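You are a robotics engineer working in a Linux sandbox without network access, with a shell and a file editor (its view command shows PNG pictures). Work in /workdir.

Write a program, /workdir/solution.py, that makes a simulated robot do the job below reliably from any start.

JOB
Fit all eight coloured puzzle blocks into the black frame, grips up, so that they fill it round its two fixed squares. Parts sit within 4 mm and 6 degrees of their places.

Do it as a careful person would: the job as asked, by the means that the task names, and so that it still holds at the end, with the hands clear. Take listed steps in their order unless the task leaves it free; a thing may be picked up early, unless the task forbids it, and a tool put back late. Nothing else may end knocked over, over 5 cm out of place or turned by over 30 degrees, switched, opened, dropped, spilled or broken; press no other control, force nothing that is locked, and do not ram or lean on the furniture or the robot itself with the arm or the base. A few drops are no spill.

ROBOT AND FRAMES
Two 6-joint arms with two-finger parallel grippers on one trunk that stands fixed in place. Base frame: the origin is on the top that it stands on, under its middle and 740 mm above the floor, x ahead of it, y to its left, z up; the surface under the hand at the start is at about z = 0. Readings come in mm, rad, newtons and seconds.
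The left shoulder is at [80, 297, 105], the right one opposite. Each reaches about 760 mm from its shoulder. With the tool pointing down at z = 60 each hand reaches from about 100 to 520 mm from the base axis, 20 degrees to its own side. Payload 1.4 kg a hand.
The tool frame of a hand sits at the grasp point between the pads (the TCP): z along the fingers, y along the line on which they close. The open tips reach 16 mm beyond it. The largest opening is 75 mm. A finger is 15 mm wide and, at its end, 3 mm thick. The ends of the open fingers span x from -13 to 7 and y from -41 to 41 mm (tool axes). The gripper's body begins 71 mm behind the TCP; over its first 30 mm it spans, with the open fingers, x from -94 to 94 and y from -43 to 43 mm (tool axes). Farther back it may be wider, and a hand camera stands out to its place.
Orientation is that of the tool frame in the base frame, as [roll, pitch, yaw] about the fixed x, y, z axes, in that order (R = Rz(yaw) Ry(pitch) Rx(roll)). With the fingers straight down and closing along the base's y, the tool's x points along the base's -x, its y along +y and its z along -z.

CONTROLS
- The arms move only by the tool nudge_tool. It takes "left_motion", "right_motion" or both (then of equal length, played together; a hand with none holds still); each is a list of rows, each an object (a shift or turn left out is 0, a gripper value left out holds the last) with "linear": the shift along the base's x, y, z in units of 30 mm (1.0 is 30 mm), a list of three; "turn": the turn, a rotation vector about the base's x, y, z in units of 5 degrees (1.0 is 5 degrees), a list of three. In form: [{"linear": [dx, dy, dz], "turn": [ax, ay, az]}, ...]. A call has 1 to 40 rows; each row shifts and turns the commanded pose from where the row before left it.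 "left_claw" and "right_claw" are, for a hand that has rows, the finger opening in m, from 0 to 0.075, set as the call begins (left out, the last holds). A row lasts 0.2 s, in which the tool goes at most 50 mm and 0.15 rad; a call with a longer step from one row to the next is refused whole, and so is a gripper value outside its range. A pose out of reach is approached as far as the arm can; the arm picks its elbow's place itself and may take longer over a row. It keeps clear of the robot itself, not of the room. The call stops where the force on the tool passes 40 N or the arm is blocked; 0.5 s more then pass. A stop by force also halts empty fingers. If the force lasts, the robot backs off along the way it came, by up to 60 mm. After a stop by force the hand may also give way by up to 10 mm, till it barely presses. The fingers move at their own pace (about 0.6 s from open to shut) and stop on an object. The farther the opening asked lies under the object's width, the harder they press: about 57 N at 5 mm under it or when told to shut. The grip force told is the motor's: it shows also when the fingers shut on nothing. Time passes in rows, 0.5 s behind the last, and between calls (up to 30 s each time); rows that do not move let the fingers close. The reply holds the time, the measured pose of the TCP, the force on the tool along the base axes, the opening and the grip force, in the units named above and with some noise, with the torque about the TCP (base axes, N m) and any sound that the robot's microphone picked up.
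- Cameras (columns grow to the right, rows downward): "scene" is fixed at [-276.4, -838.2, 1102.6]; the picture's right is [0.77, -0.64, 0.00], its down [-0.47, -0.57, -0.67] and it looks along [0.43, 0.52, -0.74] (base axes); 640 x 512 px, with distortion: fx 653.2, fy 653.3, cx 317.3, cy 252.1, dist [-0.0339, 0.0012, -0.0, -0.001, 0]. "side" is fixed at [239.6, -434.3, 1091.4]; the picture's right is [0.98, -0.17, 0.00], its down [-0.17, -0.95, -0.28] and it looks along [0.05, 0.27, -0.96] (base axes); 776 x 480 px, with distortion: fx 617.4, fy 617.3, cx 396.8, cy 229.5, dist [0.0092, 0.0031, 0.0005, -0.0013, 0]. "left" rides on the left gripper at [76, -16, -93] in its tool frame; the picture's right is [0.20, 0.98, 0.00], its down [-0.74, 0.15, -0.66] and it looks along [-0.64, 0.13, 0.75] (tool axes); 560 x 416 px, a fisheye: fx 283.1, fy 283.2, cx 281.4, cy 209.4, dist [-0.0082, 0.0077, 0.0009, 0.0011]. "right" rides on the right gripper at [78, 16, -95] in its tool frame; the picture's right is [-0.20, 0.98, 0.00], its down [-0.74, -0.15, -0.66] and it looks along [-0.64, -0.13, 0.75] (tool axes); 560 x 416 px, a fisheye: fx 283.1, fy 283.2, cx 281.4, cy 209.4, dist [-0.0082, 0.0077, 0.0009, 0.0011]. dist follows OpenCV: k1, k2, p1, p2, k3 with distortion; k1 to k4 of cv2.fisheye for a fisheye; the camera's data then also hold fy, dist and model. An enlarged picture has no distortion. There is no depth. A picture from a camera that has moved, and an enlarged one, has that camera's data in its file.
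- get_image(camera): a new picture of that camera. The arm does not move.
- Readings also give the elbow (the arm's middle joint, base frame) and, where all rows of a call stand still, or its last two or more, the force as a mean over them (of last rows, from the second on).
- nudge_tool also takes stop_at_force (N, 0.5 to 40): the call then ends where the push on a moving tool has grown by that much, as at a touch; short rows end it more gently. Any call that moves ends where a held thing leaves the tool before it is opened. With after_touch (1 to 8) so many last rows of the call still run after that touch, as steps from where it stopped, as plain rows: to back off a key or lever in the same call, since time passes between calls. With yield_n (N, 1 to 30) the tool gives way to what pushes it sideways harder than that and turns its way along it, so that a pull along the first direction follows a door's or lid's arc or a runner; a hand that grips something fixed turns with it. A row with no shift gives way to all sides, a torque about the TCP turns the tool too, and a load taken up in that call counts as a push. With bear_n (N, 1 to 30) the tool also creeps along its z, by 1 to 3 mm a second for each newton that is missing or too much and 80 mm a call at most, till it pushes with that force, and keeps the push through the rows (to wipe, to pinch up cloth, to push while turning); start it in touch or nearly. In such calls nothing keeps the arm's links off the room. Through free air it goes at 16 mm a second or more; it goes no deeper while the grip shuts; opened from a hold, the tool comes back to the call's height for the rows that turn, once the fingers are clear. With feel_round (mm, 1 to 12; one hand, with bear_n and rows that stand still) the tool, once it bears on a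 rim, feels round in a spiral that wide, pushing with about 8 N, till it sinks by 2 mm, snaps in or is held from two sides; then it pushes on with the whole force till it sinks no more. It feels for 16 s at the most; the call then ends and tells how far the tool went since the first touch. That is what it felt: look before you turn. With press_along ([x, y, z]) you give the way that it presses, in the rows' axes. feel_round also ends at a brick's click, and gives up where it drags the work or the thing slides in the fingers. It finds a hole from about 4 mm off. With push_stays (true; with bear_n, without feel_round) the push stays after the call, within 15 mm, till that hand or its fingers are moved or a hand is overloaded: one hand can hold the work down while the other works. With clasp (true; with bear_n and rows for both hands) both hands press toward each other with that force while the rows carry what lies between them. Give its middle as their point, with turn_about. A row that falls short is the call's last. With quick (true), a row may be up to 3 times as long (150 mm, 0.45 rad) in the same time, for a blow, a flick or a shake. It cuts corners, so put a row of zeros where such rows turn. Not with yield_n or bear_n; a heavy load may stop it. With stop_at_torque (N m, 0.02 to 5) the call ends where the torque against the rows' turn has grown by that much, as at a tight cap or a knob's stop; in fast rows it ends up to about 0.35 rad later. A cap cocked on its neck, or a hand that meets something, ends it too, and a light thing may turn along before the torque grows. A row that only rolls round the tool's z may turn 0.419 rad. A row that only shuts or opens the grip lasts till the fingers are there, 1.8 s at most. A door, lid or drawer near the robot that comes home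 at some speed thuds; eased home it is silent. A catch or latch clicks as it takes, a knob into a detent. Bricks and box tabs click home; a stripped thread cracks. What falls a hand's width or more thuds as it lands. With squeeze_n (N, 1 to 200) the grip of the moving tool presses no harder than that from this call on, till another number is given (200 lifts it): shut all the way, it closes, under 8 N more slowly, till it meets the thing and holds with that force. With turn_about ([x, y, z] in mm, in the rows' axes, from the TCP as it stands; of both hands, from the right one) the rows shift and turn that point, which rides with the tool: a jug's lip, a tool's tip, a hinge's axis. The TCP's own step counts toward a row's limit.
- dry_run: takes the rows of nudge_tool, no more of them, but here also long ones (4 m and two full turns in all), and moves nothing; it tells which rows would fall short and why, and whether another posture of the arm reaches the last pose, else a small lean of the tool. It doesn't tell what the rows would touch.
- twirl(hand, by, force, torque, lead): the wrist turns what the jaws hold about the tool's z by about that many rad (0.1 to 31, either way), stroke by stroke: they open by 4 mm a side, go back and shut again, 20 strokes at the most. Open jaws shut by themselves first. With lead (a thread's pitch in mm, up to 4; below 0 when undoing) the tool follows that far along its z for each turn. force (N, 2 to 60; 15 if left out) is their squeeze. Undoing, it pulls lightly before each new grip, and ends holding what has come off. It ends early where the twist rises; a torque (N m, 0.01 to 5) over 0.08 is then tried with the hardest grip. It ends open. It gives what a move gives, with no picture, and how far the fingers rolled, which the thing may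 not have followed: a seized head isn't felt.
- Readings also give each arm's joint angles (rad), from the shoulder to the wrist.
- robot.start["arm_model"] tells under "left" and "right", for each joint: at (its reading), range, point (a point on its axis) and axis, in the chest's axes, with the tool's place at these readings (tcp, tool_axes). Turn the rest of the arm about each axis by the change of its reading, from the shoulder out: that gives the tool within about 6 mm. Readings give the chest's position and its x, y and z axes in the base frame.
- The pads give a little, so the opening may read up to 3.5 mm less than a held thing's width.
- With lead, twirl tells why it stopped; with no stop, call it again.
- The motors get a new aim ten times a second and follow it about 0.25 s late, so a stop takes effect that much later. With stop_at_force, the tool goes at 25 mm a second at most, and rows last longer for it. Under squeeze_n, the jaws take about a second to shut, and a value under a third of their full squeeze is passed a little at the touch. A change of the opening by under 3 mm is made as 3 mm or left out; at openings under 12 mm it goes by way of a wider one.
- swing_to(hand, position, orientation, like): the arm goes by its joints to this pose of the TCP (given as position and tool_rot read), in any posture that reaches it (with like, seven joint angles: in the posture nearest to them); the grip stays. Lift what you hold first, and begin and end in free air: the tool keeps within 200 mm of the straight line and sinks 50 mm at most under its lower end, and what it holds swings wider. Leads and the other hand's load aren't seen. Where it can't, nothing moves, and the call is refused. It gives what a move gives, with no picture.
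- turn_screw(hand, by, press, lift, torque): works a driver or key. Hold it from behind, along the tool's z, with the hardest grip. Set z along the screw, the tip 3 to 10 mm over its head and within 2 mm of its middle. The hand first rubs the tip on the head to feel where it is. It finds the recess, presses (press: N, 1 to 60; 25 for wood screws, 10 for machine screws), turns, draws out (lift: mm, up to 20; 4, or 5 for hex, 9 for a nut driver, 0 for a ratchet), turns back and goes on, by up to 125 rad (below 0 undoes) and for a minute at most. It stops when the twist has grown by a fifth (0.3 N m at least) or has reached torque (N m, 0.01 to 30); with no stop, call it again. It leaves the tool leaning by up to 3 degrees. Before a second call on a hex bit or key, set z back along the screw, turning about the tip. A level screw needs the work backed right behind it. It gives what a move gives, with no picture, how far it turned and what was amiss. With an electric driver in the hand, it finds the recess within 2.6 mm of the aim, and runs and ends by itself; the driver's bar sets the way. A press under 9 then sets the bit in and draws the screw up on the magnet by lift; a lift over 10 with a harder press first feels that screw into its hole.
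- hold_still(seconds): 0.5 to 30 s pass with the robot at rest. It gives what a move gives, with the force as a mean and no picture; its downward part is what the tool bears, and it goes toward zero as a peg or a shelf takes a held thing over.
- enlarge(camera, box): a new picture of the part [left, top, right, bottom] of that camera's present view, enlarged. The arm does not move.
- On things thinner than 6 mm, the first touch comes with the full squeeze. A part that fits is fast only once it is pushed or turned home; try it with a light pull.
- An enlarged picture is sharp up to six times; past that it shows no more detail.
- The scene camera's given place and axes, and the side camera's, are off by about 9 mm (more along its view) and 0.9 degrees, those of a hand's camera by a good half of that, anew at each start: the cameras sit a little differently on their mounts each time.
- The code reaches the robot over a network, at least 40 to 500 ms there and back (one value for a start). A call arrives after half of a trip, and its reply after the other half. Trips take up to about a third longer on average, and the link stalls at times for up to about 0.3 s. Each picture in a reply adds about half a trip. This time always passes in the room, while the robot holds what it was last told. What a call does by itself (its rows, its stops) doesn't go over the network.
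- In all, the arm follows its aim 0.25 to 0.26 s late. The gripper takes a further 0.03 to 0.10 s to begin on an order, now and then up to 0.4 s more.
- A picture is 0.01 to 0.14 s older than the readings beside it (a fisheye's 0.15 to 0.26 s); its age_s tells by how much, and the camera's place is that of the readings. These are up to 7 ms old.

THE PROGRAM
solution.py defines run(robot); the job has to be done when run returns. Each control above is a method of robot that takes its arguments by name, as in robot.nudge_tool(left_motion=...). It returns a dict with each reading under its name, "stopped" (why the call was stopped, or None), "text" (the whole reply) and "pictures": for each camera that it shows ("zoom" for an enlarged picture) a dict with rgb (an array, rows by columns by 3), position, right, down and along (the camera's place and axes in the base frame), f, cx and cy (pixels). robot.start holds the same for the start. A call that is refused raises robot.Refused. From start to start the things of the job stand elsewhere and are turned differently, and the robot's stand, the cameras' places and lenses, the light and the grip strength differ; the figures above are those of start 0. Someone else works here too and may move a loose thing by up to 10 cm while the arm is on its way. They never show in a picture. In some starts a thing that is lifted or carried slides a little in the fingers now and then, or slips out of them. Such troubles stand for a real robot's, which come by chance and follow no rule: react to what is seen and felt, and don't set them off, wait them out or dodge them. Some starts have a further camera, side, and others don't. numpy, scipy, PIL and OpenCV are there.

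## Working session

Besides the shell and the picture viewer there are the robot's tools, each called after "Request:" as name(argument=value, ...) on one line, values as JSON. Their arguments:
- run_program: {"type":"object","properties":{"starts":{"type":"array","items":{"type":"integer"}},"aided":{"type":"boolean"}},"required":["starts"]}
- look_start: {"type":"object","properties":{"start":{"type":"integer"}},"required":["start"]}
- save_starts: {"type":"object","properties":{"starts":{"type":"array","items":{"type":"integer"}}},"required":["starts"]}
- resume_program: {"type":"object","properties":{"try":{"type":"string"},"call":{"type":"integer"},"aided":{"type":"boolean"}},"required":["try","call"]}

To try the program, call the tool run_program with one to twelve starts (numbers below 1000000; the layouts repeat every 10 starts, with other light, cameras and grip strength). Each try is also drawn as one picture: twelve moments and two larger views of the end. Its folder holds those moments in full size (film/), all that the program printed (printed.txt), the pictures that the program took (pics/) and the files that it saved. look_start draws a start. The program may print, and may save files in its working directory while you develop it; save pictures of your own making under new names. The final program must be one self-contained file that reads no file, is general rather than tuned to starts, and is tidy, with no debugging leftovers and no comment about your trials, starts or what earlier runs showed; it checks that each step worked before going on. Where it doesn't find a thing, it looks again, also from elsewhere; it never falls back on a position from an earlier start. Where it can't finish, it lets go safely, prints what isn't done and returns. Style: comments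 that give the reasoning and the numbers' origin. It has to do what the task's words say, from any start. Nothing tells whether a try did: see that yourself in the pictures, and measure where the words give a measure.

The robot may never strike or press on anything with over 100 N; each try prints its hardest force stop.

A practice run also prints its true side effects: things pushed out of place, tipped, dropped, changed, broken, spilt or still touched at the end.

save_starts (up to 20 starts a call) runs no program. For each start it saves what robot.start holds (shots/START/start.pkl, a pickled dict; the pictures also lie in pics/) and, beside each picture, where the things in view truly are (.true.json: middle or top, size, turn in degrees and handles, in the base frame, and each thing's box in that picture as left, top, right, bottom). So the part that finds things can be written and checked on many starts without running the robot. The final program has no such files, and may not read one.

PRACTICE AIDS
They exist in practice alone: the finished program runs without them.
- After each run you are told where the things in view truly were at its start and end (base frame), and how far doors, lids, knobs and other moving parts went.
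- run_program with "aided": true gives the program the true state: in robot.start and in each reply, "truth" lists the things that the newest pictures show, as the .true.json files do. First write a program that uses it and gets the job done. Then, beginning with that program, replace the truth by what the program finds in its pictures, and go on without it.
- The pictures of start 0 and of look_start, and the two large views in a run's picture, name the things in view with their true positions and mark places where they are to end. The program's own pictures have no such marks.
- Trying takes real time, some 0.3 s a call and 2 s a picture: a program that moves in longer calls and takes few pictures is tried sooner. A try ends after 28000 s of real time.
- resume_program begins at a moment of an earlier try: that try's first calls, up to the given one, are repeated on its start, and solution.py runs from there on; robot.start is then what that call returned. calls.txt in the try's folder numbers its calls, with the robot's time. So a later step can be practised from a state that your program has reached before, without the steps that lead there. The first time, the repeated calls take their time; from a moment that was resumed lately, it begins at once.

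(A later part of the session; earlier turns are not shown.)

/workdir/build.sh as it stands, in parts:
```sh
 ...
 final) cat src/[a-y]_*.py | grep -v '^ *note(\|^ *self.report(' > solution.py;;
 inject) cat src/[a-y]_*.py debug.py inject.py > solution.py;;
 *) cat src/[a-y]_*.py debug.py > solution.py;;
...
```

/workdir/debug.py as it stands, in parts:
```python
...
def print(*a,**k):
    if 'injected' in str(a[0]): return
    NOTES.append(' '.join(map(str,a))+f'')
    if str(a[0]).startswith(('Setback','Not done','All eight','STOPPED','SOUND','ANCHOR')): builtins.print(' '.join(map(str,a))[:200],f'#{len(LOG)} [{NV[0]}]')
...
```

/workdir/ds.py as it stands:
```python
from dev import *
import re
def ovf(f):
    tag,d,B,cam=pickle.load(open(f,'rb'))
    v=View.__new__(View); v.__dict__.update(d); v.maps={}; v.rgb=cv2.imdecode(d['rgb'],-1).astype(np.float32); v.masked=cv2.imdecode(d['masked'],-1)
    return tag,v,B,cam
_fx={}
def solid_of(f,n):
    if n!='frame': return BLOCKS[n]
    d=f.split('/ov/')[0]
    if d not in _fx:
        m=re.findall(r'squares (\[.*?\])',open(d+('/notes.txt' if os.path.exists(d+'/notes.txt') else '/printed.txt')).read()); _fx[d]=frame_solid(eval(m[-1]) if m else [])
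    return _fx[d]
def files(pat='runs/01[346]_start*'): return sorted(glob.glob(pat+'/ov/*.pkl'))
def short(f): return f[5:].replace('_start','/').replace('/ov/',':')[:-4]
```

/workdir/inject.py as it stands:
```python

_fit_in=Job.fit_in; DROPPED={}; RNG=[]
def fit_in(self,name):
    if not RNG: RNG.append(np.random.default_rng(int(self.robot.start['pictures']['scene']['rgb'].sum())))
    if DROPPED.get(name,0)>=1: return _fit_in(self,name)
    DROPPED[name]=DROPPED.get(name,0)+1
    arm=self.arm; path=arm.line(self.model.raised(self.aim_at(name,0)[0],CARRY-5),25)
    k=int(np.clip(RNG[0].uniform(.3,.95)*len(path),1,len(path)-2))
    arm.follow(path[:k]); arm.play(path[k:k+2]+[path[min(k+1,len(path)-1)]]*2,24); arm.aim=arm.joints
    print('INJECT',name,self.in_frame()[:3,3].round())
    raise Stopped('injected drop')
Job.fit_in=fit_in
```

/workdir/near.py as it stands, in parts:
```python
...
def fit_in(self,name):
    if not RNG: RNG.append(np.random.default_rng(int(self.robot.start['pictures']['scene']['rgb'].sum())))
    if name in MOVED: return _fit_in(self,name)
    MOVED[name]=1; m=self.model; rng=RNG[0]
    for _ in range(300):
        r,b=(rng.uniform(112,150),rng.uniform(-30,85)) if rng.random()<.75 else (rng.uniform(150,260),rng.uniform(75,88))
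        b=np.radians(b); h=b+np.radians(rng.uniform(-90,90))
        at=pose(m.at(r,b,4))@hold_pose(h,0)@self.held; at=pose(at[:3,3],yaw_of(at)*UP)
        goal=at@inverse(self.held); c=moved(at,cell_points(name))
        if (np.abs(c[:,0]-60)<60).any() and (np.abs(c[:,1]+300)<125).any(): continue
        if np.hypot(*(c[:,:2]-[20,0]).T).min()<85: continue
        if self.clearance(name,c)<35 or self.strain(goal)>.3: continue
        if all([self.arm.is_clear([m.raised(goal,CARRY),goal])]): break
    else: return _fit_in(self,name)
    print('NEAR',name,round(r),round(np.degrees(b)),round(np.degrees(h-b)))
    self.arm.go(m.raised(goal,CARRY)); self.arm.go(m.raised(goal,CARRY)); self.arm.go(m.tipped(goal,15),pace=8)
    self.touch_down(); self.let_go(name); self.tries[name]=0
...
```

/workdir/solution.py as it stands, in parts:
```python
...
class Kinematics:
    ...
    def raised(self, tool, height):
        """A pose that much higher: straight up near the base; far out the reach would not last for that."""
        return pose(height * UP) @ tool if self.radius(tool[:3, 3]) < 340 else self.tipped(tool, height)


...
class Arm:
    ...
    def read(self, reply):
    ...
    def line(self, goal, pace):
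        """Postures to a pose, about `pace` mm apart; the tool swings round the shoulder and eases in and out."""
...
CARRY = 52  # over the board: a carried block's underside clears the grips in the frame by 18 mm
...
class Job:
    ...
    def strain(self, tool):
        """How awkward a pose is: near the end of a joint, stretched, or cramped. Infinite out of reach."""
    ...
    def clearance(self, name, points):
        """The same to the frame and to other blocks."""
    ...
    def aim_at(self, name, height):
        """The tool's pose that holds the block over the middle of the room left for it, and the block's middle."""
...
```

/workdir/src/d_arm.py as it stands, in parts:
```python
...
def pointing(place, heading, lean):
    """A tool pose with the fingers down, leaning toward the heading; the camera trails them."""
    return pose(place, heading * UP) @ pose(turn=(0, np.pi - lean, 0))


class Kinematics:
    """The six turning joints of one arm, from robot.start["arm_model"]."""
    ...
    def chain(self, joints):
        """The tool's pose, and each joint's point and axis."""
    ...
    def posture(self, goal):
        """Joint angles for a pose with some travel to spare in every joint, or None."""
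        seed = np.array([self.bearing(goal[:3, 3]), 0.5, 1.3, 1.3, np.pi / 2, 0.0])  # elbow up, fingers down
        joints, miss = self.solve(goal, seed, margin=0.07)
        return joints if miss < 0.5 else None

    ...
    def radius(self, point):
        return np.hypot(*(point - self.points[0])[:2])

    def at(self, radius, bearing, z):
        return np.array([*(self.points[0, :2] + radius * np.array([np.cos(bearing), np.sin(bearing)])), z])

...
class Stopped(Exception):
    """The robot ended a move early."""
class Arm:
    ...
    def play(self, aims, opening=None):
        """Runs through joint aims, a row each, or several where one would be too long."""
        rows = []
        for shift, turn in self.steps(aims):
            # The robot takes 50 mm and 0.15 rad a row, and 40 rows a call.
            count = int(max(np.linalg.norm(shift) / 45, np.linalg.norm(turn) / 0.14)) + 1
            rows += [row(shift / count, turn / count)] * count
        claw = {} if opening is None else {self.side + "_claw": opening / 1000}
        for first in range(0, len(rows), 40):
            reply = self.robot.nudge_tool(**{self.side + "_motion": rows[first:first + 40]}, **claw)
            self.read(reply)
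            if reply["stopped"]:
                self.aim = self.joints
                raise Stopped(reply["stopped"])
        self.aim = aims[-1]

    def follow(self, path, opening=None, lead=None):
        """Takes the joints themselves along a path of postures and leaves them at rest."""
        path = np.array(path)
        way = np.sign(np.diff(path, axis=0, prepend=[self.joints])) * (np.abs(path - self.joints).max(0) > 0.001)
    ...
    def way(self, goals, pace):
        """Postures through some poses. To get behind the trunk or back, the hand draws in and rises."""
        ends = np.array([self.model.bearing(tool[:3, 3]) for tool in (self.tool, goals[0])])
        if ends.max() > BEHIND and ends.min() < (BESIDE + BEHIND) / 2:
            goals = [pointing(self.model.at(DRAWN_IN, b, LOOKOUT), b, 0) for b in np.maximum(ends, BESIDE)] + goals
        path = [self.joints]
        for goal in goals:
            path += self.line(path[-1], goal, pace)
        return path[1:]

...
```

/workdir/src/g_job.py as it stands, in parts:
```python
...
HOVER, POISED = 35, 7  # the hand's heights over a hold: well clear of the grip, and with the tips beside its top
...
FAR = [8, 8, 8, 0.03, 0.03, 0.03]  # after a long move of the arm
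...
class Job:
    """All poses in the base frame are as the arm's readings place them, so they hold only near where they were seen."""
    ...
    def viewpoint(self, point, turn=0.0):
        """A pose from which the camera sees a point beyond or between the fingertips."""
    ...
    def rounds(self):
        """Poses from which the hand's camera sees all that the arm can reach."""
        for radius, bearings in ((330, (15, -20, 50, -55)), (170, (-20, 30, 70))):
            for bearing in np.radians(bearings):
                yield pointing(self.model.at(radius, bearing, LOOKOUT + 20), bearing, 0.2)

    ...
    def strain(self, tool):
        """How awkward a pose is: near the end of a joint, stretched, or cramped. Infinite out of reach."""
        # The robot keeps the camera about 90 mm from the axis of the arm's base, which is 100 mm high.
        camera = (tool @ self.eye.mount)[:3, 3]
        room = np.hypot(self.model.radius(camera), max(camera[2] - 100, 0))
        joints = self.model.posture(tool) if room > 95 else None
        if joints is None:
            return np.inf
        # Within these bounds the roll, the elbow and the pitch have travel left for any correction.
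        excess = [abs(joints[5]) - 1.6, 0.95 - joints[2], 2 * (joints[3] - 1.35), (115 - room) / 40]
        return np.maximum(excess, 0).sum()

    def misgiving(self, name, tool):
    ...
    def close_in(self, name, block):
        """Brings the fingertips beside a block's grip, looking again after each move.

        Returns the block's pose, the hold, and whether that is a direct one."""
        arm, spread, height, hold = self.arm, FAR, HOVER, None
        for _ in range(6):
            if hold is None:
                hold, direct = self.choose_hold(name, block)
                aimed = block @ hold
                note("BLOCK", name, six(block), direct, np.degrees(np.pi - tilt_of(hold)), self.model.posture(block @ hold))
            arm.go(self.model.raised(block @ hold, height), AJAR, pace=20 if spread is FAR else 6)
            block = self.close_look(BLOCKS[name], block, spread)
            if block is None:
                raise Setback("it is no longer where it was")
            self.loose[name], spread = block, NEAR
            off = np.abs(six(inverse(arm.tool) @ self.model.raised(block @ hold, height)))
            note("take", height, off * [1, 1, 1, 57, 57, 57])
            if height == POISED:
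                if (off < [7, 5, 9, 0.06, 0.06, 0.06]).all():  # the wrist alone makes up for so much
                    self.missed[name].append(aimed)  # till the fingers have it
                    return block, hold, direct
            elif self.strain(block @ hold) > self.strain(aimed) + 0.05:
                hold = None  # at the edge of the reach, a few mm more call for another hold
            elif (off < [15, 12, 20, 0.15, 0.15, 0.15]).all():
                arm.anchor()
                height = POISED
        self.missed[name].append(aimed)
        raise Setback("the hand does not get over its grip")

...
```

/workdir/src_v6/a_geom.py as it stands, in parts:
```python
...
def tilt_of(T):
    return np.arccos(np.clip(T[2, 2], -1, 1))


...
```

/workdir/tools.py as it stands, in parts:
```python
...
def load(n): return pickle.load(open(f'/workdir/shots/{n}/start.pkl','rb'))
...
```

```bash
cd /workdir && python3 - <<'E'
s=open('near.py').read()
s=s.replace("r,b=(rng.uniform(112,150),rng.uniform(-30,85)) if rng.random()<.75 else (rng.uniform(150,260),rng.uniform(75,88))",
"r,b=[(rng.uniform(115,160),rng.uniform(-30,85)),(rng.uniform(150,260),rng.uniform(72,92)),(rng.uniform(150,210),rng.uniform(92,125)),(rng.uniform(300,440),rng.uniform(76,92))][zone]")
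s=s.replace("    for _ in range(300):","    zone=rng.integers(4)\n    for _ in range(150):")
s=s.replace("if self.clearance(name,c)<35 or self.strain(goal)>.3: continue","if self.clearance(name,c)<35 or self.strain(goal)>.3 or c[:,1].max()>120: continue")
open('near.py','w').write(s)
s=open('inject.py').read().replace("arm.line(self.model.raised(self.aim_at(name,0)[0],CARRY-5),25)","arm.way([self.model.raised(self.aim_at(name,0)[0],CARRY-5)],25)"); open('inject.py','w').write(s)
E
cat src/[a-y]_*.py debug.py near.py > solution.py; python3 -c "import solution"
```

```text
(no output)
```

Request:
run_program(starts=[105,41,43,44], aided=true)

```text
start 105: the program ran to its end; ended at 1790 s after 1057 calls; force stops 0; side effects: none; picture: runs/030_start105/film.png
truly, at the start (base frame, mm): puzzle block middle [193.0, -18.0, 22.0], turned 66.0 degrees; puzzle block middle [484.0, -158.0, 22.0], turned -9.0 degrees; puzzle block middle [537.0, -400.0, 22.0], turned -137.0 degrees; puzzle block middle [72.0, -140.0, 21.0], turned -94.0 degrees; puzzle block middle [563.0, -236.0, 22.0], turned -65.0 degrees; puzzle block middle [557.0, -488.0, 22.0], turned -1.0 degrees; puzzle block middle [208.0, -247.0, 22.0], turned -69.0 degrees; puzzle block middle [626.0, -320.0, 22.0], turned 109.0 degrees; orange t-shirt middle [307.0, 210.0, 35.0], its own corners (two of the hem, then the upper outer ends) [[247.0, 164.0, 2.0], [295.0, 227.0, 2.0], [392.0, 148.0, 1.0], [209.0, 229.0, 1.0]], the middle of its top edge [412.0, 229.0, 2.0], 17% lying open; puzzle frame middle [378.0, -237.0, 16.0], turned -45.0 degrees; puzzle board middle [378.0, -237.0, 7.0], turned -45.0 degrees
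truly, at the end (base frame, mm): puzzle block middle [357.0, -187.0, 27.0], turned -45.0 degrees; puzzle block middle [386.0, -202.0, 27.0], turned -45.0 degrees; puzzle block middle [421.0, -224.0, 27.0], turned -46.0 degrees; puzzle block middle [435.0, -251.0, 27.0], turned -46.0 degrees; puzzle block middle [344.0, -215.0, 27.0], turned -46.0 degrees; puzzle block middle [371.0, -258.0, 27.0], turned -45.0 degrees; puzzle block middle [385.0, -287.0, 27.0], turned -45.0 degrees; puzzle block middle [343.0, -258.0, 27.0], turned -46.0 degrees; puzzle frame middle [378.0, -237.0, 16.0], turned -45.0 degrees; puzzle board middle [378.0, -237.0, 7.0], turned -45.0 degrees; orange t-shirt middle [307.0, 210.0, 35.0], its own corners (two of the hem, then the upper outer ends) [[247.0, 164.0, 2.0], [295.0, 227.0, 2.0], [392.0, 148.0, 1.0], [209.0, 229.0, 1.0]], the middle of its top edge [412.0, 229.0, 2.0], 17% lying open
Setback with the yellow block: the fingers do not get to its grip #700 [98]
All eight blocks are in the frame. #1057 [160]

start 41: the program ran to its end; ended at 2016 s after 976 calls; force stops 0; side effects: none; picture: runs/030_start41/film.png
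truly, at the start (base frame, mm): puzzle block middle [285.0, 23.0, 22.0], turned -8.0 degrees; puzzle block middle [500.0, -103.0, 22.0], turned -103.0 degrees; puzzle block middle [389.0, -353.0, 22.0], turned 138.0 degrees; puzzle block middle [193.0, -50.0, 22.0], turned 106.0 degrees; puzzle block middle [600.0, -222.0, 22.0], turned 113.0 degrees; puzzle block middle [515.0, -422.0, 22.0], turned 135.0 degrees; puzzle block middle [222.0, -224.0, 20.0], turned 135.0 degrees; puzzle block middle [677.0, -408.0, 22.0], turned 52.0 degrees; orange t-shirt middle [342.0, 246.0, 35.0], its own corners (two of the hem, then the upper outer ends) [[283.0, 199.0, 2.0], [330.0, 263.0, 2.0], [427.0, 183.0, 1.0], [244.0, 264.0, 1.0]], the middle of its top edge [449.0, 266.0, 2.0], 18% lying open; puzzle frame middle [414.0, -202.0, 16.0], turned -45.0 degrees; puzzle board middle [414.0, -202.0, 7.0], turned -45.0 degrees
truly, at the end (base frame, mm): puzzle block middle [393.0, -151.0, 27.0], turned -45.0 degrees; puzzle block middle [422.0, -166.0, 27.0], turned 136.0 degrees; puzzle block middle [457.0, -187.0, 27.0], turned -45.0 degrees; puzzle block middle [471.0, -215.0, 27.0], turned -45.0 degrees; puzzle block middle [380.0, -179.0, 27.0], turned -45.0 degrees; puzzle block middle [408.0, -222.0, 27.0], turned -45.0 degrees; puzzle block middle [421.0, -252.0, 27.0], turned -45.0 degrees; puzzle block middle [379.0, -221.0, 27.0], turned -45.0 degrees; puzzle frame middle [414.0, -201.0, 16.0], turned -45.0 degrees; orange t-shirt middle [342.0, 246.0, 35.0], its own corners (two of the hem, then the upper outer ends) [[283.0, 199.0, 2.0], [330.0, 263.0, 2.0], [427.0, 183.0, 1.0], [244.0, 264.0, 1.0]], the middle of its top edge [449.0, 266.0, 2.0], 18% lying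 open; puzzle board middle [414.0, -202.0, 7.0], turned -45.0 degrees
STOPPED 189 stopped in row 8 (right hand): the held thing left the tool; the commanded pose is now the measured one #189 [28]
Setback with the orange block: stopped in row 8 (right hand): the held thing left the tool; the commanded pose is now the measured one #189 [28]
STOPPED 536 stopped in row 13 (right hand): the held thing left the tool; the commanded pose is now the measured one #536 [89]
Setback with the white block: stopped in row 13 (right hand): the held thing left the tool; the commanded pose is now the measured one #536 [89]
Setback with the teal block: it is not as it should be in the fingers #877 [157]
All eight blocks are in the frame. #976 [176]

start 43: the program ran to its end; ended at 1423 s after 775 calls; force stops 0; side effects: none; picture: runs/030_start43/film.png
truly, at the start (base frame, mm): puzzle block middle [361.0, 164.0, 20.0], turned -172.0 degrees; puzzle block middle [401.0, -45.0, 22.0], turned 95.0 degrees; puzzle block middle [258.0, -390.0, 22.0], turned 167.0 degrees; puzzle block middle [290.0, 140.0, 22.0], turned 101.0 degrees; puzzle block middle [291.0, -51.0, 22.0], turned 171.0 degrees; puzzle block middle [291.0, -489.0, 22.0], turned -120.0 degrees; puzzle block middle [156.0, -177.0, 22.0], turned -22.0 degrees; puzzle block middle [405.0, -493.0, 22.0], turned 69.0 degrees; puzzle frame middle [300.0, -185.0, 16.0], turned -90.0 degrees; puzzle board middle [300.0, -185.0, 7.0], turned -90.0 degrees; orange t-shirt middle [566.0, 181.0, 35.0], its own corners (two of the hem, then the upper outer ends) [[491.0, 191.0, 2.0], [569.0, 202.0, 2.0], [582.0, 77.0, 1.0], [510.0, 264.0, 1.0]], the middle of its top edge [653.0, 121.0, 2.0],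 17% lying open; green t-shirt middle [567.0, -554.0, 38.0], its own corners (two of the hem, then the upper outer ends) [[589.0, -611.0, 2.0], [553.0, -556.0, 1.0], [585.0, -456.0, 1.0], [620.0, -536.0, 1.0]], the middle of its top edge [572.0, -526.0, 64.0], 16% lying open
truly, at the end (base frame, mm): puzzle block middle [321.0, -134.0, 27.0], turned -90.0 degrees; puzzle block middle [331.0, -164.0, 27.0], turned -90.0 degrees; puzzle block middle [341.0, -205.0, 27.0], turned -90.0 degrees; puzzle block middle [331.0, -235.0, 27.0], turned -90.0 degrees; puzzle block middle [291.0, -145.0, 27.0], turned -90.0 degrees; puzzle block middle [281.0, -195.0, 27.0], turned -90.0 degrees; puzzle block middle [271.0, -225.0, 27.0], turned -90.0 degrees; puzzle block middle [261.0, -174.0, 27.0], turned -89.0 degrees; puzzle frame middle [300.0, -185.0, 16.0], turned -90.0 degrees; puzzle board middle [300.0, -185.0, 7.0], turned -90.0 degrees; orange t-shirt middle [566.0, 181.0, 35.0], its own corners (two of the hem, then the upper outer ends) [[491.0, 191.0, 2.0], [569.0, 202.0, 2.0], [582.0, 77.0, 1.0], [510.0, 264.0, 1.0]], the middle of its top edge [653.0, 121.0, 2.0], 17% lying open
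STOPPED 296 stopped in row 22 (right hand): the held thing left the tool; the commanded pose is now the measured one #296 [47]
Setback with the white block: stopped in row 22 (right hand): the held thing left the tool; the commanded pose is now the measured one #296 [47]
All eight blocks are in the frame. #775 [148]

start 44: the program ran to its end; ended at 1753 s after 800 calls; force stops 0; side effects: none; picture: runs/030_start44/film.png
truly, at the start (base frame, mm): puzzle block middle [184.0, 59.0, 20.0], turned 53.0 degrees; puzzle block middle [382.0, 3.0, 22.0], turned -74.0 degrees; puzzle block middle [592.0, -463.0, 22.0], turned 173.0 degrees; puzzle block middle [242.0, -12.0, 22.0], turned -87.0 degrees; puzzle block middle [553.0, -118.0, 18.0], turned 24.0 degrees; puzzle block middle [422.0, -428.0, 19.0], turned -58.0 degrees; puzzle block middle [240.0, -172.0, 22.0], turned 163.0 degrees; puzzle block middle [712.0, -353.0, 22.0], turned 17.0 degrees; orange t-shirt middle [342.0, 246.0, 34.0], its own corners (two of the hem, then the upper outer ends) [[283.0, 199.0, 2.0], [330.0, 263.0, 2.0], [427.0, 183.0, 1.0], [244.0, 264.0, 1.0]], the middle of its top edge [449.0, 266.0, 2.0], 18% lying open; puzzle frame middle [414.0, -202.0, 16.0], turned -45.0 degrees; puzzle board middle [414.0, -202.0, 7.0], turned -45.0 degrees
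truly, at the end (base frame, mm): puzzle block middle [392.0, -151.0, 27.0], turned -45.0 degrees; puzzle block middle [420.0, -165.0, 27.0], turned -45.0 degrees; puzzle block middle [455.0, -186.0, 27.0], turned -46.0 degrees; puzzle block middle [470.0, -216.0, 27.0], turned -45.0 degrees; puzzle block middle [378.0, -179.0, 27.0], turned -45.0 degrees; puzzle block middle [406.0, -222.0, 27.0], turned -45.0 degrees; puzzle block middle [420.0, -251.0, 27.0], turned -45.0 degrees; puzzle block middle [378.0, -222.0, 27.0], turned -45.0 degrees; puzzle frame middle [414.0, -201.0, 16.0], turned -45.0 degrees; orange t-shirt middle [342.0, 246.0, 34.0], its own corners (two of the hem, then the upper outer ends) [[283.0, 199.0, 2.0], [330.0, 263.0, 2.0], [427.0, 183.0, 1.0], [244.0, 264.0, 1.0]], the middle of its top edge [449.0, 266.0, 2.0], 18% lying open; puzzle board middle [414.0, -201.0, 7.0], turned -45.0 degrees
STOPPED 133 stopped in row 10 (right hand): the held thing left the tool; the commanded pose is now the measured one #133 [27]
Setback with the orange block: stopped in row 10 (right hand): the held thing left the tool; the commanded pose is now the measured one #133 [27]
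Setback with the white block: something is in the arm's way #275 [62]
All eight blocks are in the frame. #800 [156]
```

```bash
cd /workdir && for s in 105 41 43 44; do echo == $s; grep -n "NEAR\|Setback\|leant\|^rough" runs/030_start$s/notes.txt | cut -c1-130; grep -c "   dry" runs/030_start$s/notes.txt; done; for s in 41 43 44; do grep -B7 "^STOPPED" runs/030_start$s/notes.txt | cut -c1-200; done; grep -B8 -A12 "in the arm's way" runs/030_start44/notes.txt | cut -c1-200
```

```text
== 105
98:rough [   0.87    4.09   31.34   95.66 -118.13   27.43] 32.00 [1.43 0.14 2.17 1.24 1.6  0.16] #100
151:NEAR orange 150 84 -76
265:rough [ -0.82  -0.57  32.25 -53.85 170.78   0.  ] 0.00 [ 1.42 -0.5   2.51  0.97  1.68  0.69] #257
385:NEAR purple 152 -18 -71
480:NEAR red 155 81 -48
578:NEAR green 163 74 -65
668:NEAR blue 168 121 71
752:NEAR yellow 179 92 69
778:TEXT 697 ['the right forearm leant on something, up to 8 N']
783:TEXT 699 ['the right forearm leant on something, up to 6 N']
785:TEXT 700 ['the right forearm leant on something, up to 6 N']
787:Setback with the yellow block: the fingers do not get to its grip
851:rough [ -5.34   0.    30.67   0.   151.22   0.  ] 28.00 [-0.36  0.84  1.02  0.85  1.43 -0.32] #756
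915:NEAR white 122 2 80
971:rough [   0.      2.95   31.84  113.45 -113.45   24.12] 24.00 [ 0.69 -0.11  2.47  1.14  1.82 -0.69] #867
1083:rough [  -0.     -6.39   29.85 -106.1   106.1    34.47] 36.00 [-0.06  0.88  1.    0.72  1.35 -0.35] #961
1139:NEAR teal 418 85 54
246
== 41
34:NEAR purple 378 81 -31
136:NEAR orange 155 95 -85
197:rough [   1.66    0.     32.16   -0.   -163.15   -0.  ] 16.00 [ 1.68  0.04  2.23  1.11  1.56 -0.08] #179
212:Setback with the orange block: stopped in row 8 (right hand): the held thing left the tool; the commanded pose is now the meas
254:rough [   1.66    0.     32.16   -0.   -163.15   -0.  ] 16.00 [ 1.68  0.04  2.23  1.11  1.56 -0.07] #232
393:NEAR blue 131 -25 -58
499:NEAR red 164 112 55
617:Setback with the white block: stopped in row 13 (right hand): the held thing left the tool; the commanded pose is now the meas
646:NEAR white 133 -24 -45
770:NEAR green 155 118 -70
855:rough [  0.     5.34  30.67 111.05 111.05 -27.69] 28.00 [ 0.12  0.84  1.    0.81  1.41 -0.31] #739
910:NEAR yellow 200 101 -75
1002:rough [   1.95   -9.16   29.84 -109.84   88.95   48.9 ] 48.00 [-0.12  0.94  0.96  0.38  1.77  0.18] #863
1021:Setback with the teal block: it is not as it should be in the fingers
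1054:NEAR teal 359 78 -37
101
== 43
33:NEAR purple 155 96 82
109:rough [  -0.34   -1.62   32.16 -130.62 -105.77  -18.36] 16.00 [ 1.5  -0.03  2.28  1.06  1.5   0.17] #107
235:NEAR blue 127 3 -88
336:NEAR white 177 73 -60
338:Setback with the white block: stopped in row 22 (right hand): the held thing left the tool; the commanded pose is now the meas
423:NEAR yellow 358 79 -7
508:NEAR teal 192 120 61
608:NEAR green 333 78 47
709:NEAR orange 385 83 19
792:rough [ -8.07   0.    29.67   0.   135.3    0.  ] 44.00 [ 0.89  0.87  0.95  0.83  1.11 -0.68] #680
841:NEAR red 172 95 -62
79
== 44
31:NEAR purple 144 33 -79
118:NEAR orange 195 76 -6
152:Setback with the orange block: stopped in row 10 (right hand): the held thing left the tool; the commanded pose is now the mea
229:NEAR red 258 75 30
322:NEAR white 195 111 75
323:TEXT 274 ['the right forearm leant on something, up to 6 N']
325:TEXT 275 ['the right forearm leant on something, up to 5 N']
326:Setback with the white block: something is in the arm's way
430:NEAR green 157 -14 65
504:rough [ -6.39   0.    29.85   0.   143.26   0.  ] 36.00 [ 0.37  0.84  1.03  0.89  1.6  -0.07] #431
564:NEAR yellow 155 48 -39
652:rough [ -5.88   0.    30.28   0.   147.24   0.  ] 32.00 [-0.3   0.84  1.05  0.74  1.46 -0.12] #557
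720:NEAR blue 187 81 -73
788:rough [  11.16   -2.37   29.81 -154.06   16.19   78.5 ] 54.00 [-0.13  1.02  0.92  0.31  1.39 -0.09] #673
793:rough [  11.16   -2.37   29.81 -154.06   16.19   78.5 ] 54.00 [-0.14  1.06  0.83  0.36  1.37 -0.1 ] #675
858:NEAR teal 182 74 -16
26
take 7 [0.66 1.61 1.2  0.46 0.01 0.15] #184
      inch [  0.    34.17   0.   -11.08  11.06   7.76] [ 4.4   9.06 12.8  13.78  9.6  11.6 ] #184
      inch [ 0.    7.95  0.   -2.93  0.    5.8 ] [ 4.4   7.97 12.8  14.32 10.48 18.72] #185
      inch [ 0.    0.    0.    0.    2.43 -0.  ] [ 4.4  13.78 12.8  11.9  10.48 15.1 ] #186
      inch [ 0.  0.  0.  0.  0. -0.] [ 4.4  13.78 12.8  11.9  13.01 15.1 ] #187
at grip [-0.37  0.34 -0.23  0.84  1.05  0.39] #187
gripped 11.90 #188
STOPPED 189 stopped in row 8 (right hand): the held thing left the tool; the commanded pose is now the measured one
--
      inch [ 0.   13.12  0.    0.   -4.17 -0.  ] [ 4.4  20.65 12.8  12.42  9.6  11.6 ] #530
      inch [0.   9.68 0.   0.   0.   0.  ] [ 4.4  28.58 12.8  12.42 14.34 11.6 ] #531
      inch [ 0.   -0.    0.    0.   -3.29  0.  ] [ 4.4  25.57 12.8  12.42 14.34 11.6 ] #532
      inch [ 0.   -0.    0.    0.    5.44  0.  ] [ 4.4  25.57 12.8  12.42 14.13 11.6 ] #533
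      inch [ 0.  0.  0.  0. -0.  0.] [ 4.4  25.57 12.8  12.42 13.82 11.6 ] #534
at grip [ 0.11  0.05 -0.04 -0.3  -0.46 -0.13] #534
gripped 11.90 #535
STOPPED 536 stopped in row 13 (right hand): the held thing left the tool; the commanded pose is now the measured one
at grip [-0.06  0.07 -0.43 -1.06  0.83  0.24] #291
gripped 11.80 #292
      go [-1.29 -9.41 -4.71  4.08 -0.59 -0.28] [ 0.39  0.37  3.9  -0.06  0.57 -0.06] #293
   [47] close whi 0.84/189
held [-0.44 -0.48  0.09 -0.05  0.35 -0.32] #294
      dry 175.99 73.54 [ 1.08 -0.21  2.37  0.98  1.55  0.84] 12 every row is in reach #295
NEAR white 177 73 -60
STOPPED 296 stopped in row 22 (right hand): the held thing left the tool; the commanded pose is now the measured one
      inch [  0.    36.74   0.   -22.19  -0.     0.  ] [ 4.4   9.49 12.8  12.83  9.6  11.6 ] #127
      inch [  0.    11.58   0.   -13.31  -0.     0.  ] [ 4.4   5.93 12.8  17.32  9.6  11.6 ] #128
      inch [ 0.   0.   0.  -2.8 -0.   0. ] [ 4.4   6.91 12.8  21.84  9.6  11.6 ] #129
      inch [0.   0.   0.   4.07 0.   4.35] [ 4.4   6.91 12.8  16.16  9.6  11.6 ] #130
      inch [ 0.  0.  0. -0.  0.  0.] [ 4.4   6.91 12.8  13.76  9.6  13.32] #131
at grip [ 0.23  0.05 -0.51  1.18  0.21 -0.15] #131
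gripped 12.00 #132
STOPPED 133 stopped in row 10 (right hand): the held thing left the tool; the commanded pose is now the measured one
      go [ -2.25 -13.21   7.55  -6.14  -4.28   0.96] [ 0.05 -0.74  3.29  0.55  0.46 -0.02] #270
   [62] close whi 0.81/90
held [-0.03  0.14  0.52 -0.24  0.24 -0.38] #271
      dry 194.95 110.10 [ 2.11 -0.18  2.34  0.98  1.56 -1.12] 24 every row is in reach #272
NEAR white 195 111 75
TEXT 274 ['the right forearm leant on something, up to 6 N']
      go [  93.84   22.59  125.64 -156.6    -2.03 -671.29] [  7.57  28.03 -36.49  -0.22   0.35  43.62] #274
TEXT 275 ['the right forearm leant on something, up to 5 N']
Setback with the white block: something is in the arm's way
      go [-0.43 -0.17  0.13  0.04  0.01 -0.43] [-0.08  0.06  0.    0.    0.    0.  ] #277
      dry 262.65 67.59 [ 1.17  0.18  1.92  1.05  1.52 -0.11] 17 every row is in reach #279
      go [-3.   -1.61 -4.69  1.53 -1.99  0.8 ] [ 0.84  0.44  1.46  0.08  0.29 -0.2 ] #280
      go [-1.5  -7.56 -2.84 -1.16 -0.83 -0.19] [ 1.57  0.32  2.34 -0.04  0.66 -0.03] #281
      inch [ 0.   81.58  0.   -0.    0.   -0.  ] [ 4.4  12.6  12.8  12.79  9.6  11.6 ] #281
      inch [ 0.   72.52  0.   -0.    4.57  0.  ] [ 4.4  17.38 12.8  12.79  9.6  11.6 ] #282
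      inch [ 0.   57.34  0.   -0.    3.32  0.  ] [ 4.4  16.89 12.8  12.79 10.72 11.6 ] #283
      inch [ 0.   43.05  0.   -0.    2.39  0.  ] [ 4.4  19.14 12.8  12.79  9.75 11.6 ] #284
      inch [ 0.   21.57  0.   -0.    4.4   0.  ] [ 4.4  10.2  12.8  12.79  8.53 11.6 ] #285
      inch [ 0.   11.58  0.   -0.    3.08  0.  ] [ 4.4  15.88 12.8  12.79 11.84 11.6 ] #286
      inch [ 0.   -4.01  0.   -0.   -0.    0.  ] [ 4.4  11.34 12.8  12.79 14.52 11.6 ] #287
      inch [ 0.   -0.    0.   -0.   -2.09  0.  ] [ 4.4  16.35 12.8  12.79 14.52 11.6 ] #288
```

```bash
cd /workdir && cat > t34.py <<'E'
from ds import *
m=Kinematics(load(5),'right')
print(m.points, m.axes)
rows=[]
for d in glob.glob('runs/0[23][08]_start*'):
    if not os.path.exists(d+'/log.pkl') or not os.path.exists(d+'/notes.txt'): continue
    L=pickle.load(open(d+'/log.pkl','rb')); t=open(d+'/notes.txt').read()
    le={int(x) for x in re.findall(r'TEXT (\d+) \[.the right forearm leant',t)}
    for i,(n,kw,r) in enumerate(L,1):
        if n=='nudge_tool':
            q=np.array(r['right_joint angles'])[m.used]; T,P,A=m.chain(q)
            if np.hypot(*P[4,:2])<190: rows.append((d[5:],i,i in le,q,P,T))
for d,i,le,q,P,T in rows:
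    if le and (d[:3]=='030' or i%3==0): print(d,i,q.round(2),P[3].round(),P[4].round(),P[5].round(),T[:3,3].round())
for k in (3,4,5):
  for c in ((0,0),(20,0),(-20,0)):
    D=np.array([np.hypot(*(r[4][k,:2]-c)) for r in rows]); le=np.array([r[2] for r in rows])
    print(k,c,'leant',np.percentile(D[le],[0,50,100]).round(),'free',np.percentile(D[~le],[0,1,5,20]).round())
E
python3 t34.py
```

```text
[[  60.  -300.1   64.1]
 [  70.3 -317.2  105. ]
 [  74.8 -324.8  368.9]
 [ 204.6 -541.   364. ]
 [ 224.3 -573.9  289.4]
 [ 203.4 -539.8  254.7]] [[ 0.     0.     1.   ]
 [ 0.857  0.515  0.   ]
 [ 0.857  0.515  0.   ]
 [ 0.857  0.515  0.   ]
 [-0.515  0.857  0.015]
 [-0.017  0.008 -1.   ]]
028_start105 141 [ 1.81 -0.16  1.91  1.34  1.79  0.03] [  6. -77. 381.] [ -5. -35. 309.] [ 12. -70. 273.] [  47. -100.  143.]
028_start105 144 [ 1.81 -0.16  1.91  1.34  1.78  0.  ] [  6. -77. 381.] [ -5. -35. 309.] [ 11. -70. 272.] [  47. -100.  142.]
028_start105 147 [ 1.81 -0.16  1.91  1.33  1.77 -0.03] [  6. -76. 380.] [ -4. -34. 308.] [ 11. -69. 272.] [ 46. -99. 141.]
028_start105 150 [ 1.81 -0.16  1.92  1.33  1.76 -0.06] [  6. -76. 380.] [ -4. -34. 308.] [ 11. -69. 271.] [ 46. -98. 141.]
028_start105 153 [ 1.81 -0.16  1.92  1.32  1.75 -0.08] [  6. -76. 379.] [ -4. -34. 308.] [ 10. -68. 271.] [ 45. -97. 140.]
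028_start105 1038 [ 1.82 -0.17  1.88  1.42  1.58  0.03] [  5. -81. 392.] [ -5. -41. 319.] [  5. -79. 283.] [  15. -118.  151.]
028_start105 1047 [ 1.82 -0.19  1.91  1.34  1.56 -0.06] [  6. -85. 386.] [ -5. -41. 315.] [  4. -77. 277.] [  14. -110.  143.]
028_start105 1050 [ 1.82 -0.2   1.94  1.28  1.55 -0.15] [  7. -89. 381.] [ -5. -42. 313.] [  3. -76. 273.] [  13. -102.  138.]
028_start105 1083 [ 1.81 -0.19  1.93  1.32  1.61  0.11] [  7. -85. 382.] [ -4. -41. 312.] [  6. -76. 274.] [  15. -107.  139.]
028_start105 1086 [ 1.82 -0.22  1.98  1.26  1.62  0.19] [  8. -93. 377.] [ -3. -46. 309.] [  7. -79. 269.] [  11. -104.  133.]
030_start44 274 [ 2.02 -0.25  2.04  1.36  1.56 -0.46] [ -30. -114.  365.] [-46. -79. 291.] [ -30. -115.  256.] [   4. -143.  125.]
030_start105 697 [ 1.75 -0.21  2.31  1.08  1.56 -1.07] [ 23. -96. 291.] [ 16. -60. 216.] [  23. -101.  182.] [  65. -120.   52.]
030_start105 699 [ 1.75 -0.21  2.31  1.08  1.56 -1.07] [ 23. -96. 291.] [ 16. -60. 216.] [  23. -101.  182.] [  65. -120.   52.]
030_start105 700 [ 1.75 -0.21  2.31  1.08  1.56 -1.07] [ 23. -96. 291.] [ 17. -60. 216.] [  24. -101.  182.] [  65. -120.   52.]
3 (0, 0) leant [ 77.  89. 179.] free [ 44.  49.  84. 113.]
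3 (20, 0) leant [ 78.  90. 182.] free [ 24.  31.  72. 101.]
3 (-20, 0) leant [ 81.  93. 178.] free [ 56.  66. 101. 125.]
4 (0, 0) leant [ 34.  42. 140.] free [32. 37. 64. 98.]
4 (20, 0) leant [ 42.  49. 148.] free [22. 25. 53. 82.]
4 (-20, 0) leant [ 37.  45. 135.] free [ 37.  50.  75. 108.]
5 (0, 0) leant [ 69.  77. 154.] free [ 55.  69.  94. 113.]
5 (20, 0) leant [ 69.  79. 158.] free [ 42.  56.  81. 102.]
5 (-20, 0) leant [ 75.  80. 152.] free [ 71.  80. 106. 126.]
```

```bash
cd /workdir && python3 - <<'E'
def sub(p,a,b):
    s=open(p).read(); assert s.count(a)==1,(p,a,s.count(a)); open(p,'w').write(s.replace(a,b))
A,F,G='src/d_arm.py','src/f_plan.py','src/g_job.py'
sub(A,'''        self.aim = aims[-1]

''','''        self.aim = aims[-1]
        if "leant on" in reply["text"]:
            raise Stopped("the arm has touched something")

''')
sub(G,'''        # Within these bounds the roll, the elbow and the pitch have travel left for any correction.
        excess = [abs(joints[5]) - 1.6, 0.95 - joints[2], 2 * (joints[3] - 1.35), (115 - room) / 40]
        return np.maximum(excess, 0).sum()
''','''        # The wrist touches the trunk 60 mm from the base frame's axis.
        cramped = [(115 - room) / 40, (100 - np.hypot(*self.model.chain(joints)[1][4, :2])) / 40]
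        # Within these bounds the roll, the elbow and the pitch have travel left for any correction.
        return np.maximum([abs(joints[5]) - 1.6, 0.95 - joints[2], 2 * (joints[3] - 1.35), *cramped], 0).sum()
''')
sub(G,'''        arm, spread, height, hold = self.arm, FAR, HOVER, None
''','''        arm, missed, spread, height, hold = self.arm, self.missed[name], FAR, HOVER, None
''')
sub(G,'''                aimed = block @ hold
''','''                missed.append(block @ hold)  # till the fingers have it
''')
sub(G,'''                    self.missed[name].append(aimed)  # till the fingers have it
''','')
sub(G,'''            elif self.strain(block @ hold) > self.strain(aimed) + 0.05:
                hold = None  # at the edge of the reach, a few mm more call for another hold
''','''            elif self.strain(block @ hold) > self.strain(missed[-1]) + 0.05:
                hold = None  # at the edge of the reach, a few mm more call for another hold
                missed.pop()
''')
sub(G,'''        self.missed[name].append(aimed)
''','')
E
sed -n '/def close_in/,/def take/p' src/g_job.py; cat > t35.py <<'E'
from ds import *
class R:
    start=load(5); Refused=Exception
j=Job(R)
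m=j.model
for b in (60,70,77,90,117):
    print(b,[ (r,tuple(np.round([m.radius(g[:3,3]),np.degrees(np.pi-tilt_of(g))]).astype(int).tolist())) for r in (140,200,250,300,350,420) for g in [j.viewpoint(m.at(r,np.radians(b),8))]])
for g in j.rounds(): print(round(j.strain(g),2),np.hypot(*m.chain(m.posture(g))[1][4,:2]).round())
for b in np.radians([77,90,97,105,120]): print(np.hypot(*m.chain(m.posture(pointing(m.at(150,b,150),b,0)))[1][4,:2]).round())
E
python3 t35.py
```

```text
    def close_in(self, name, block):
        """Brings the fingertips beside a block's grip, looking again after each move.

        Returns the block's pose, the hold, and whether that is a direct one."""
        arm, missed, spread, height, hold = self.arm, self.missed[name], FAR, HOVER, None
        for _ in range(6):
            if hold is None:
                hold, direct = self.choose_hold(name, block)
                missed.append(block @ hold)  # till the fingers have it
                note("BLOCK", name, six(block), direct, np.degrees(np.pi - tilt_of(hold)), self.model.posture(block @ hold))
            arm.go(self.model.raised(block @ hold, height), AJAR, pace=20 if spread is FAR else 6)
            block = self.close_look(BLOCKS[name], block, spread)
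            if block is None:
                raise Setback("it is no longer where it was")
            self.loose[name], spread = block, NEAR
            off = np.abs(six(inverse(arm.tool) @ self.model.raised(block @ hold, height)))
            note("take", height, off * [1, 1, 1, 57, 57, 57])
            if height == POISED:
                if (off < [7, 5, 9, 0.06, 0.06, 0.06]).all():  # the wrist alone makes up for so much
                    return block, hold, direct
            elif self.strain(block @ hold) > self.strain(missed[-1]) + 0.05:
                hold = None  # at the edge of the reach, a few mm more call for another hold
                missed.pop()
            elif (off < [15, 12, 20, 0.15, 0.15, 0.15]).all():
                arm.anchor()
                height = POISED
        raise Setback("the hand does not get over its grip")

    def take(self, name, block):
60 [(140, (150, 0)), (200, (200, 0)), (250, (250, 0)), (300, (300, 0)), (350, (330, 10)), (420, (400, 10))]
70 [(140, (150, 0)), (200, (200, 0)), (250, (250, 0)), (300, (300, 0)), (350, (330, 10)), (420, (400, 10))]
77 [(140, (150, 0)), (200, (200, 0)), (250, (250, 0)), (300, (300, 0)), (350, (330, 10)), (420, (400, 10))]
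90 [(140, (150, 0)), (200, (200, 0)), (250, (250, 0)), (300, (300, 0)), (350, (330, 10)), (420, (400, 10))]
117 [(140, (150, 0)), (200, (200, 0)), (250, (250, 0)), (300, (300, 0)), (350, (330, 10)), (420, (400, 10))]
0.0 471.0
0.0 598.0
0.0 304.0
0.0 670.0
0.08 459.0
0.08 314.0
0.08 165.0
134.0
90.0
75.0
75.0
113.0
```

```bash
cd /workdir && python3 - <<'E'
def sub(p,a,b):
    s=open(p).read(); assert s.count(a)==1,(p,a,s.count(a)); open(p,'w').write(s.replace(a,b))
sub('src/d_arm.py','LOOKOUT), b, 0) for b','LOOKOUT), b, 0.1) for b')
E
cat src/[a-y]_*.py debug.py near.py > solution.py; python3 -c "import solution"
```

```text
(no output)
```

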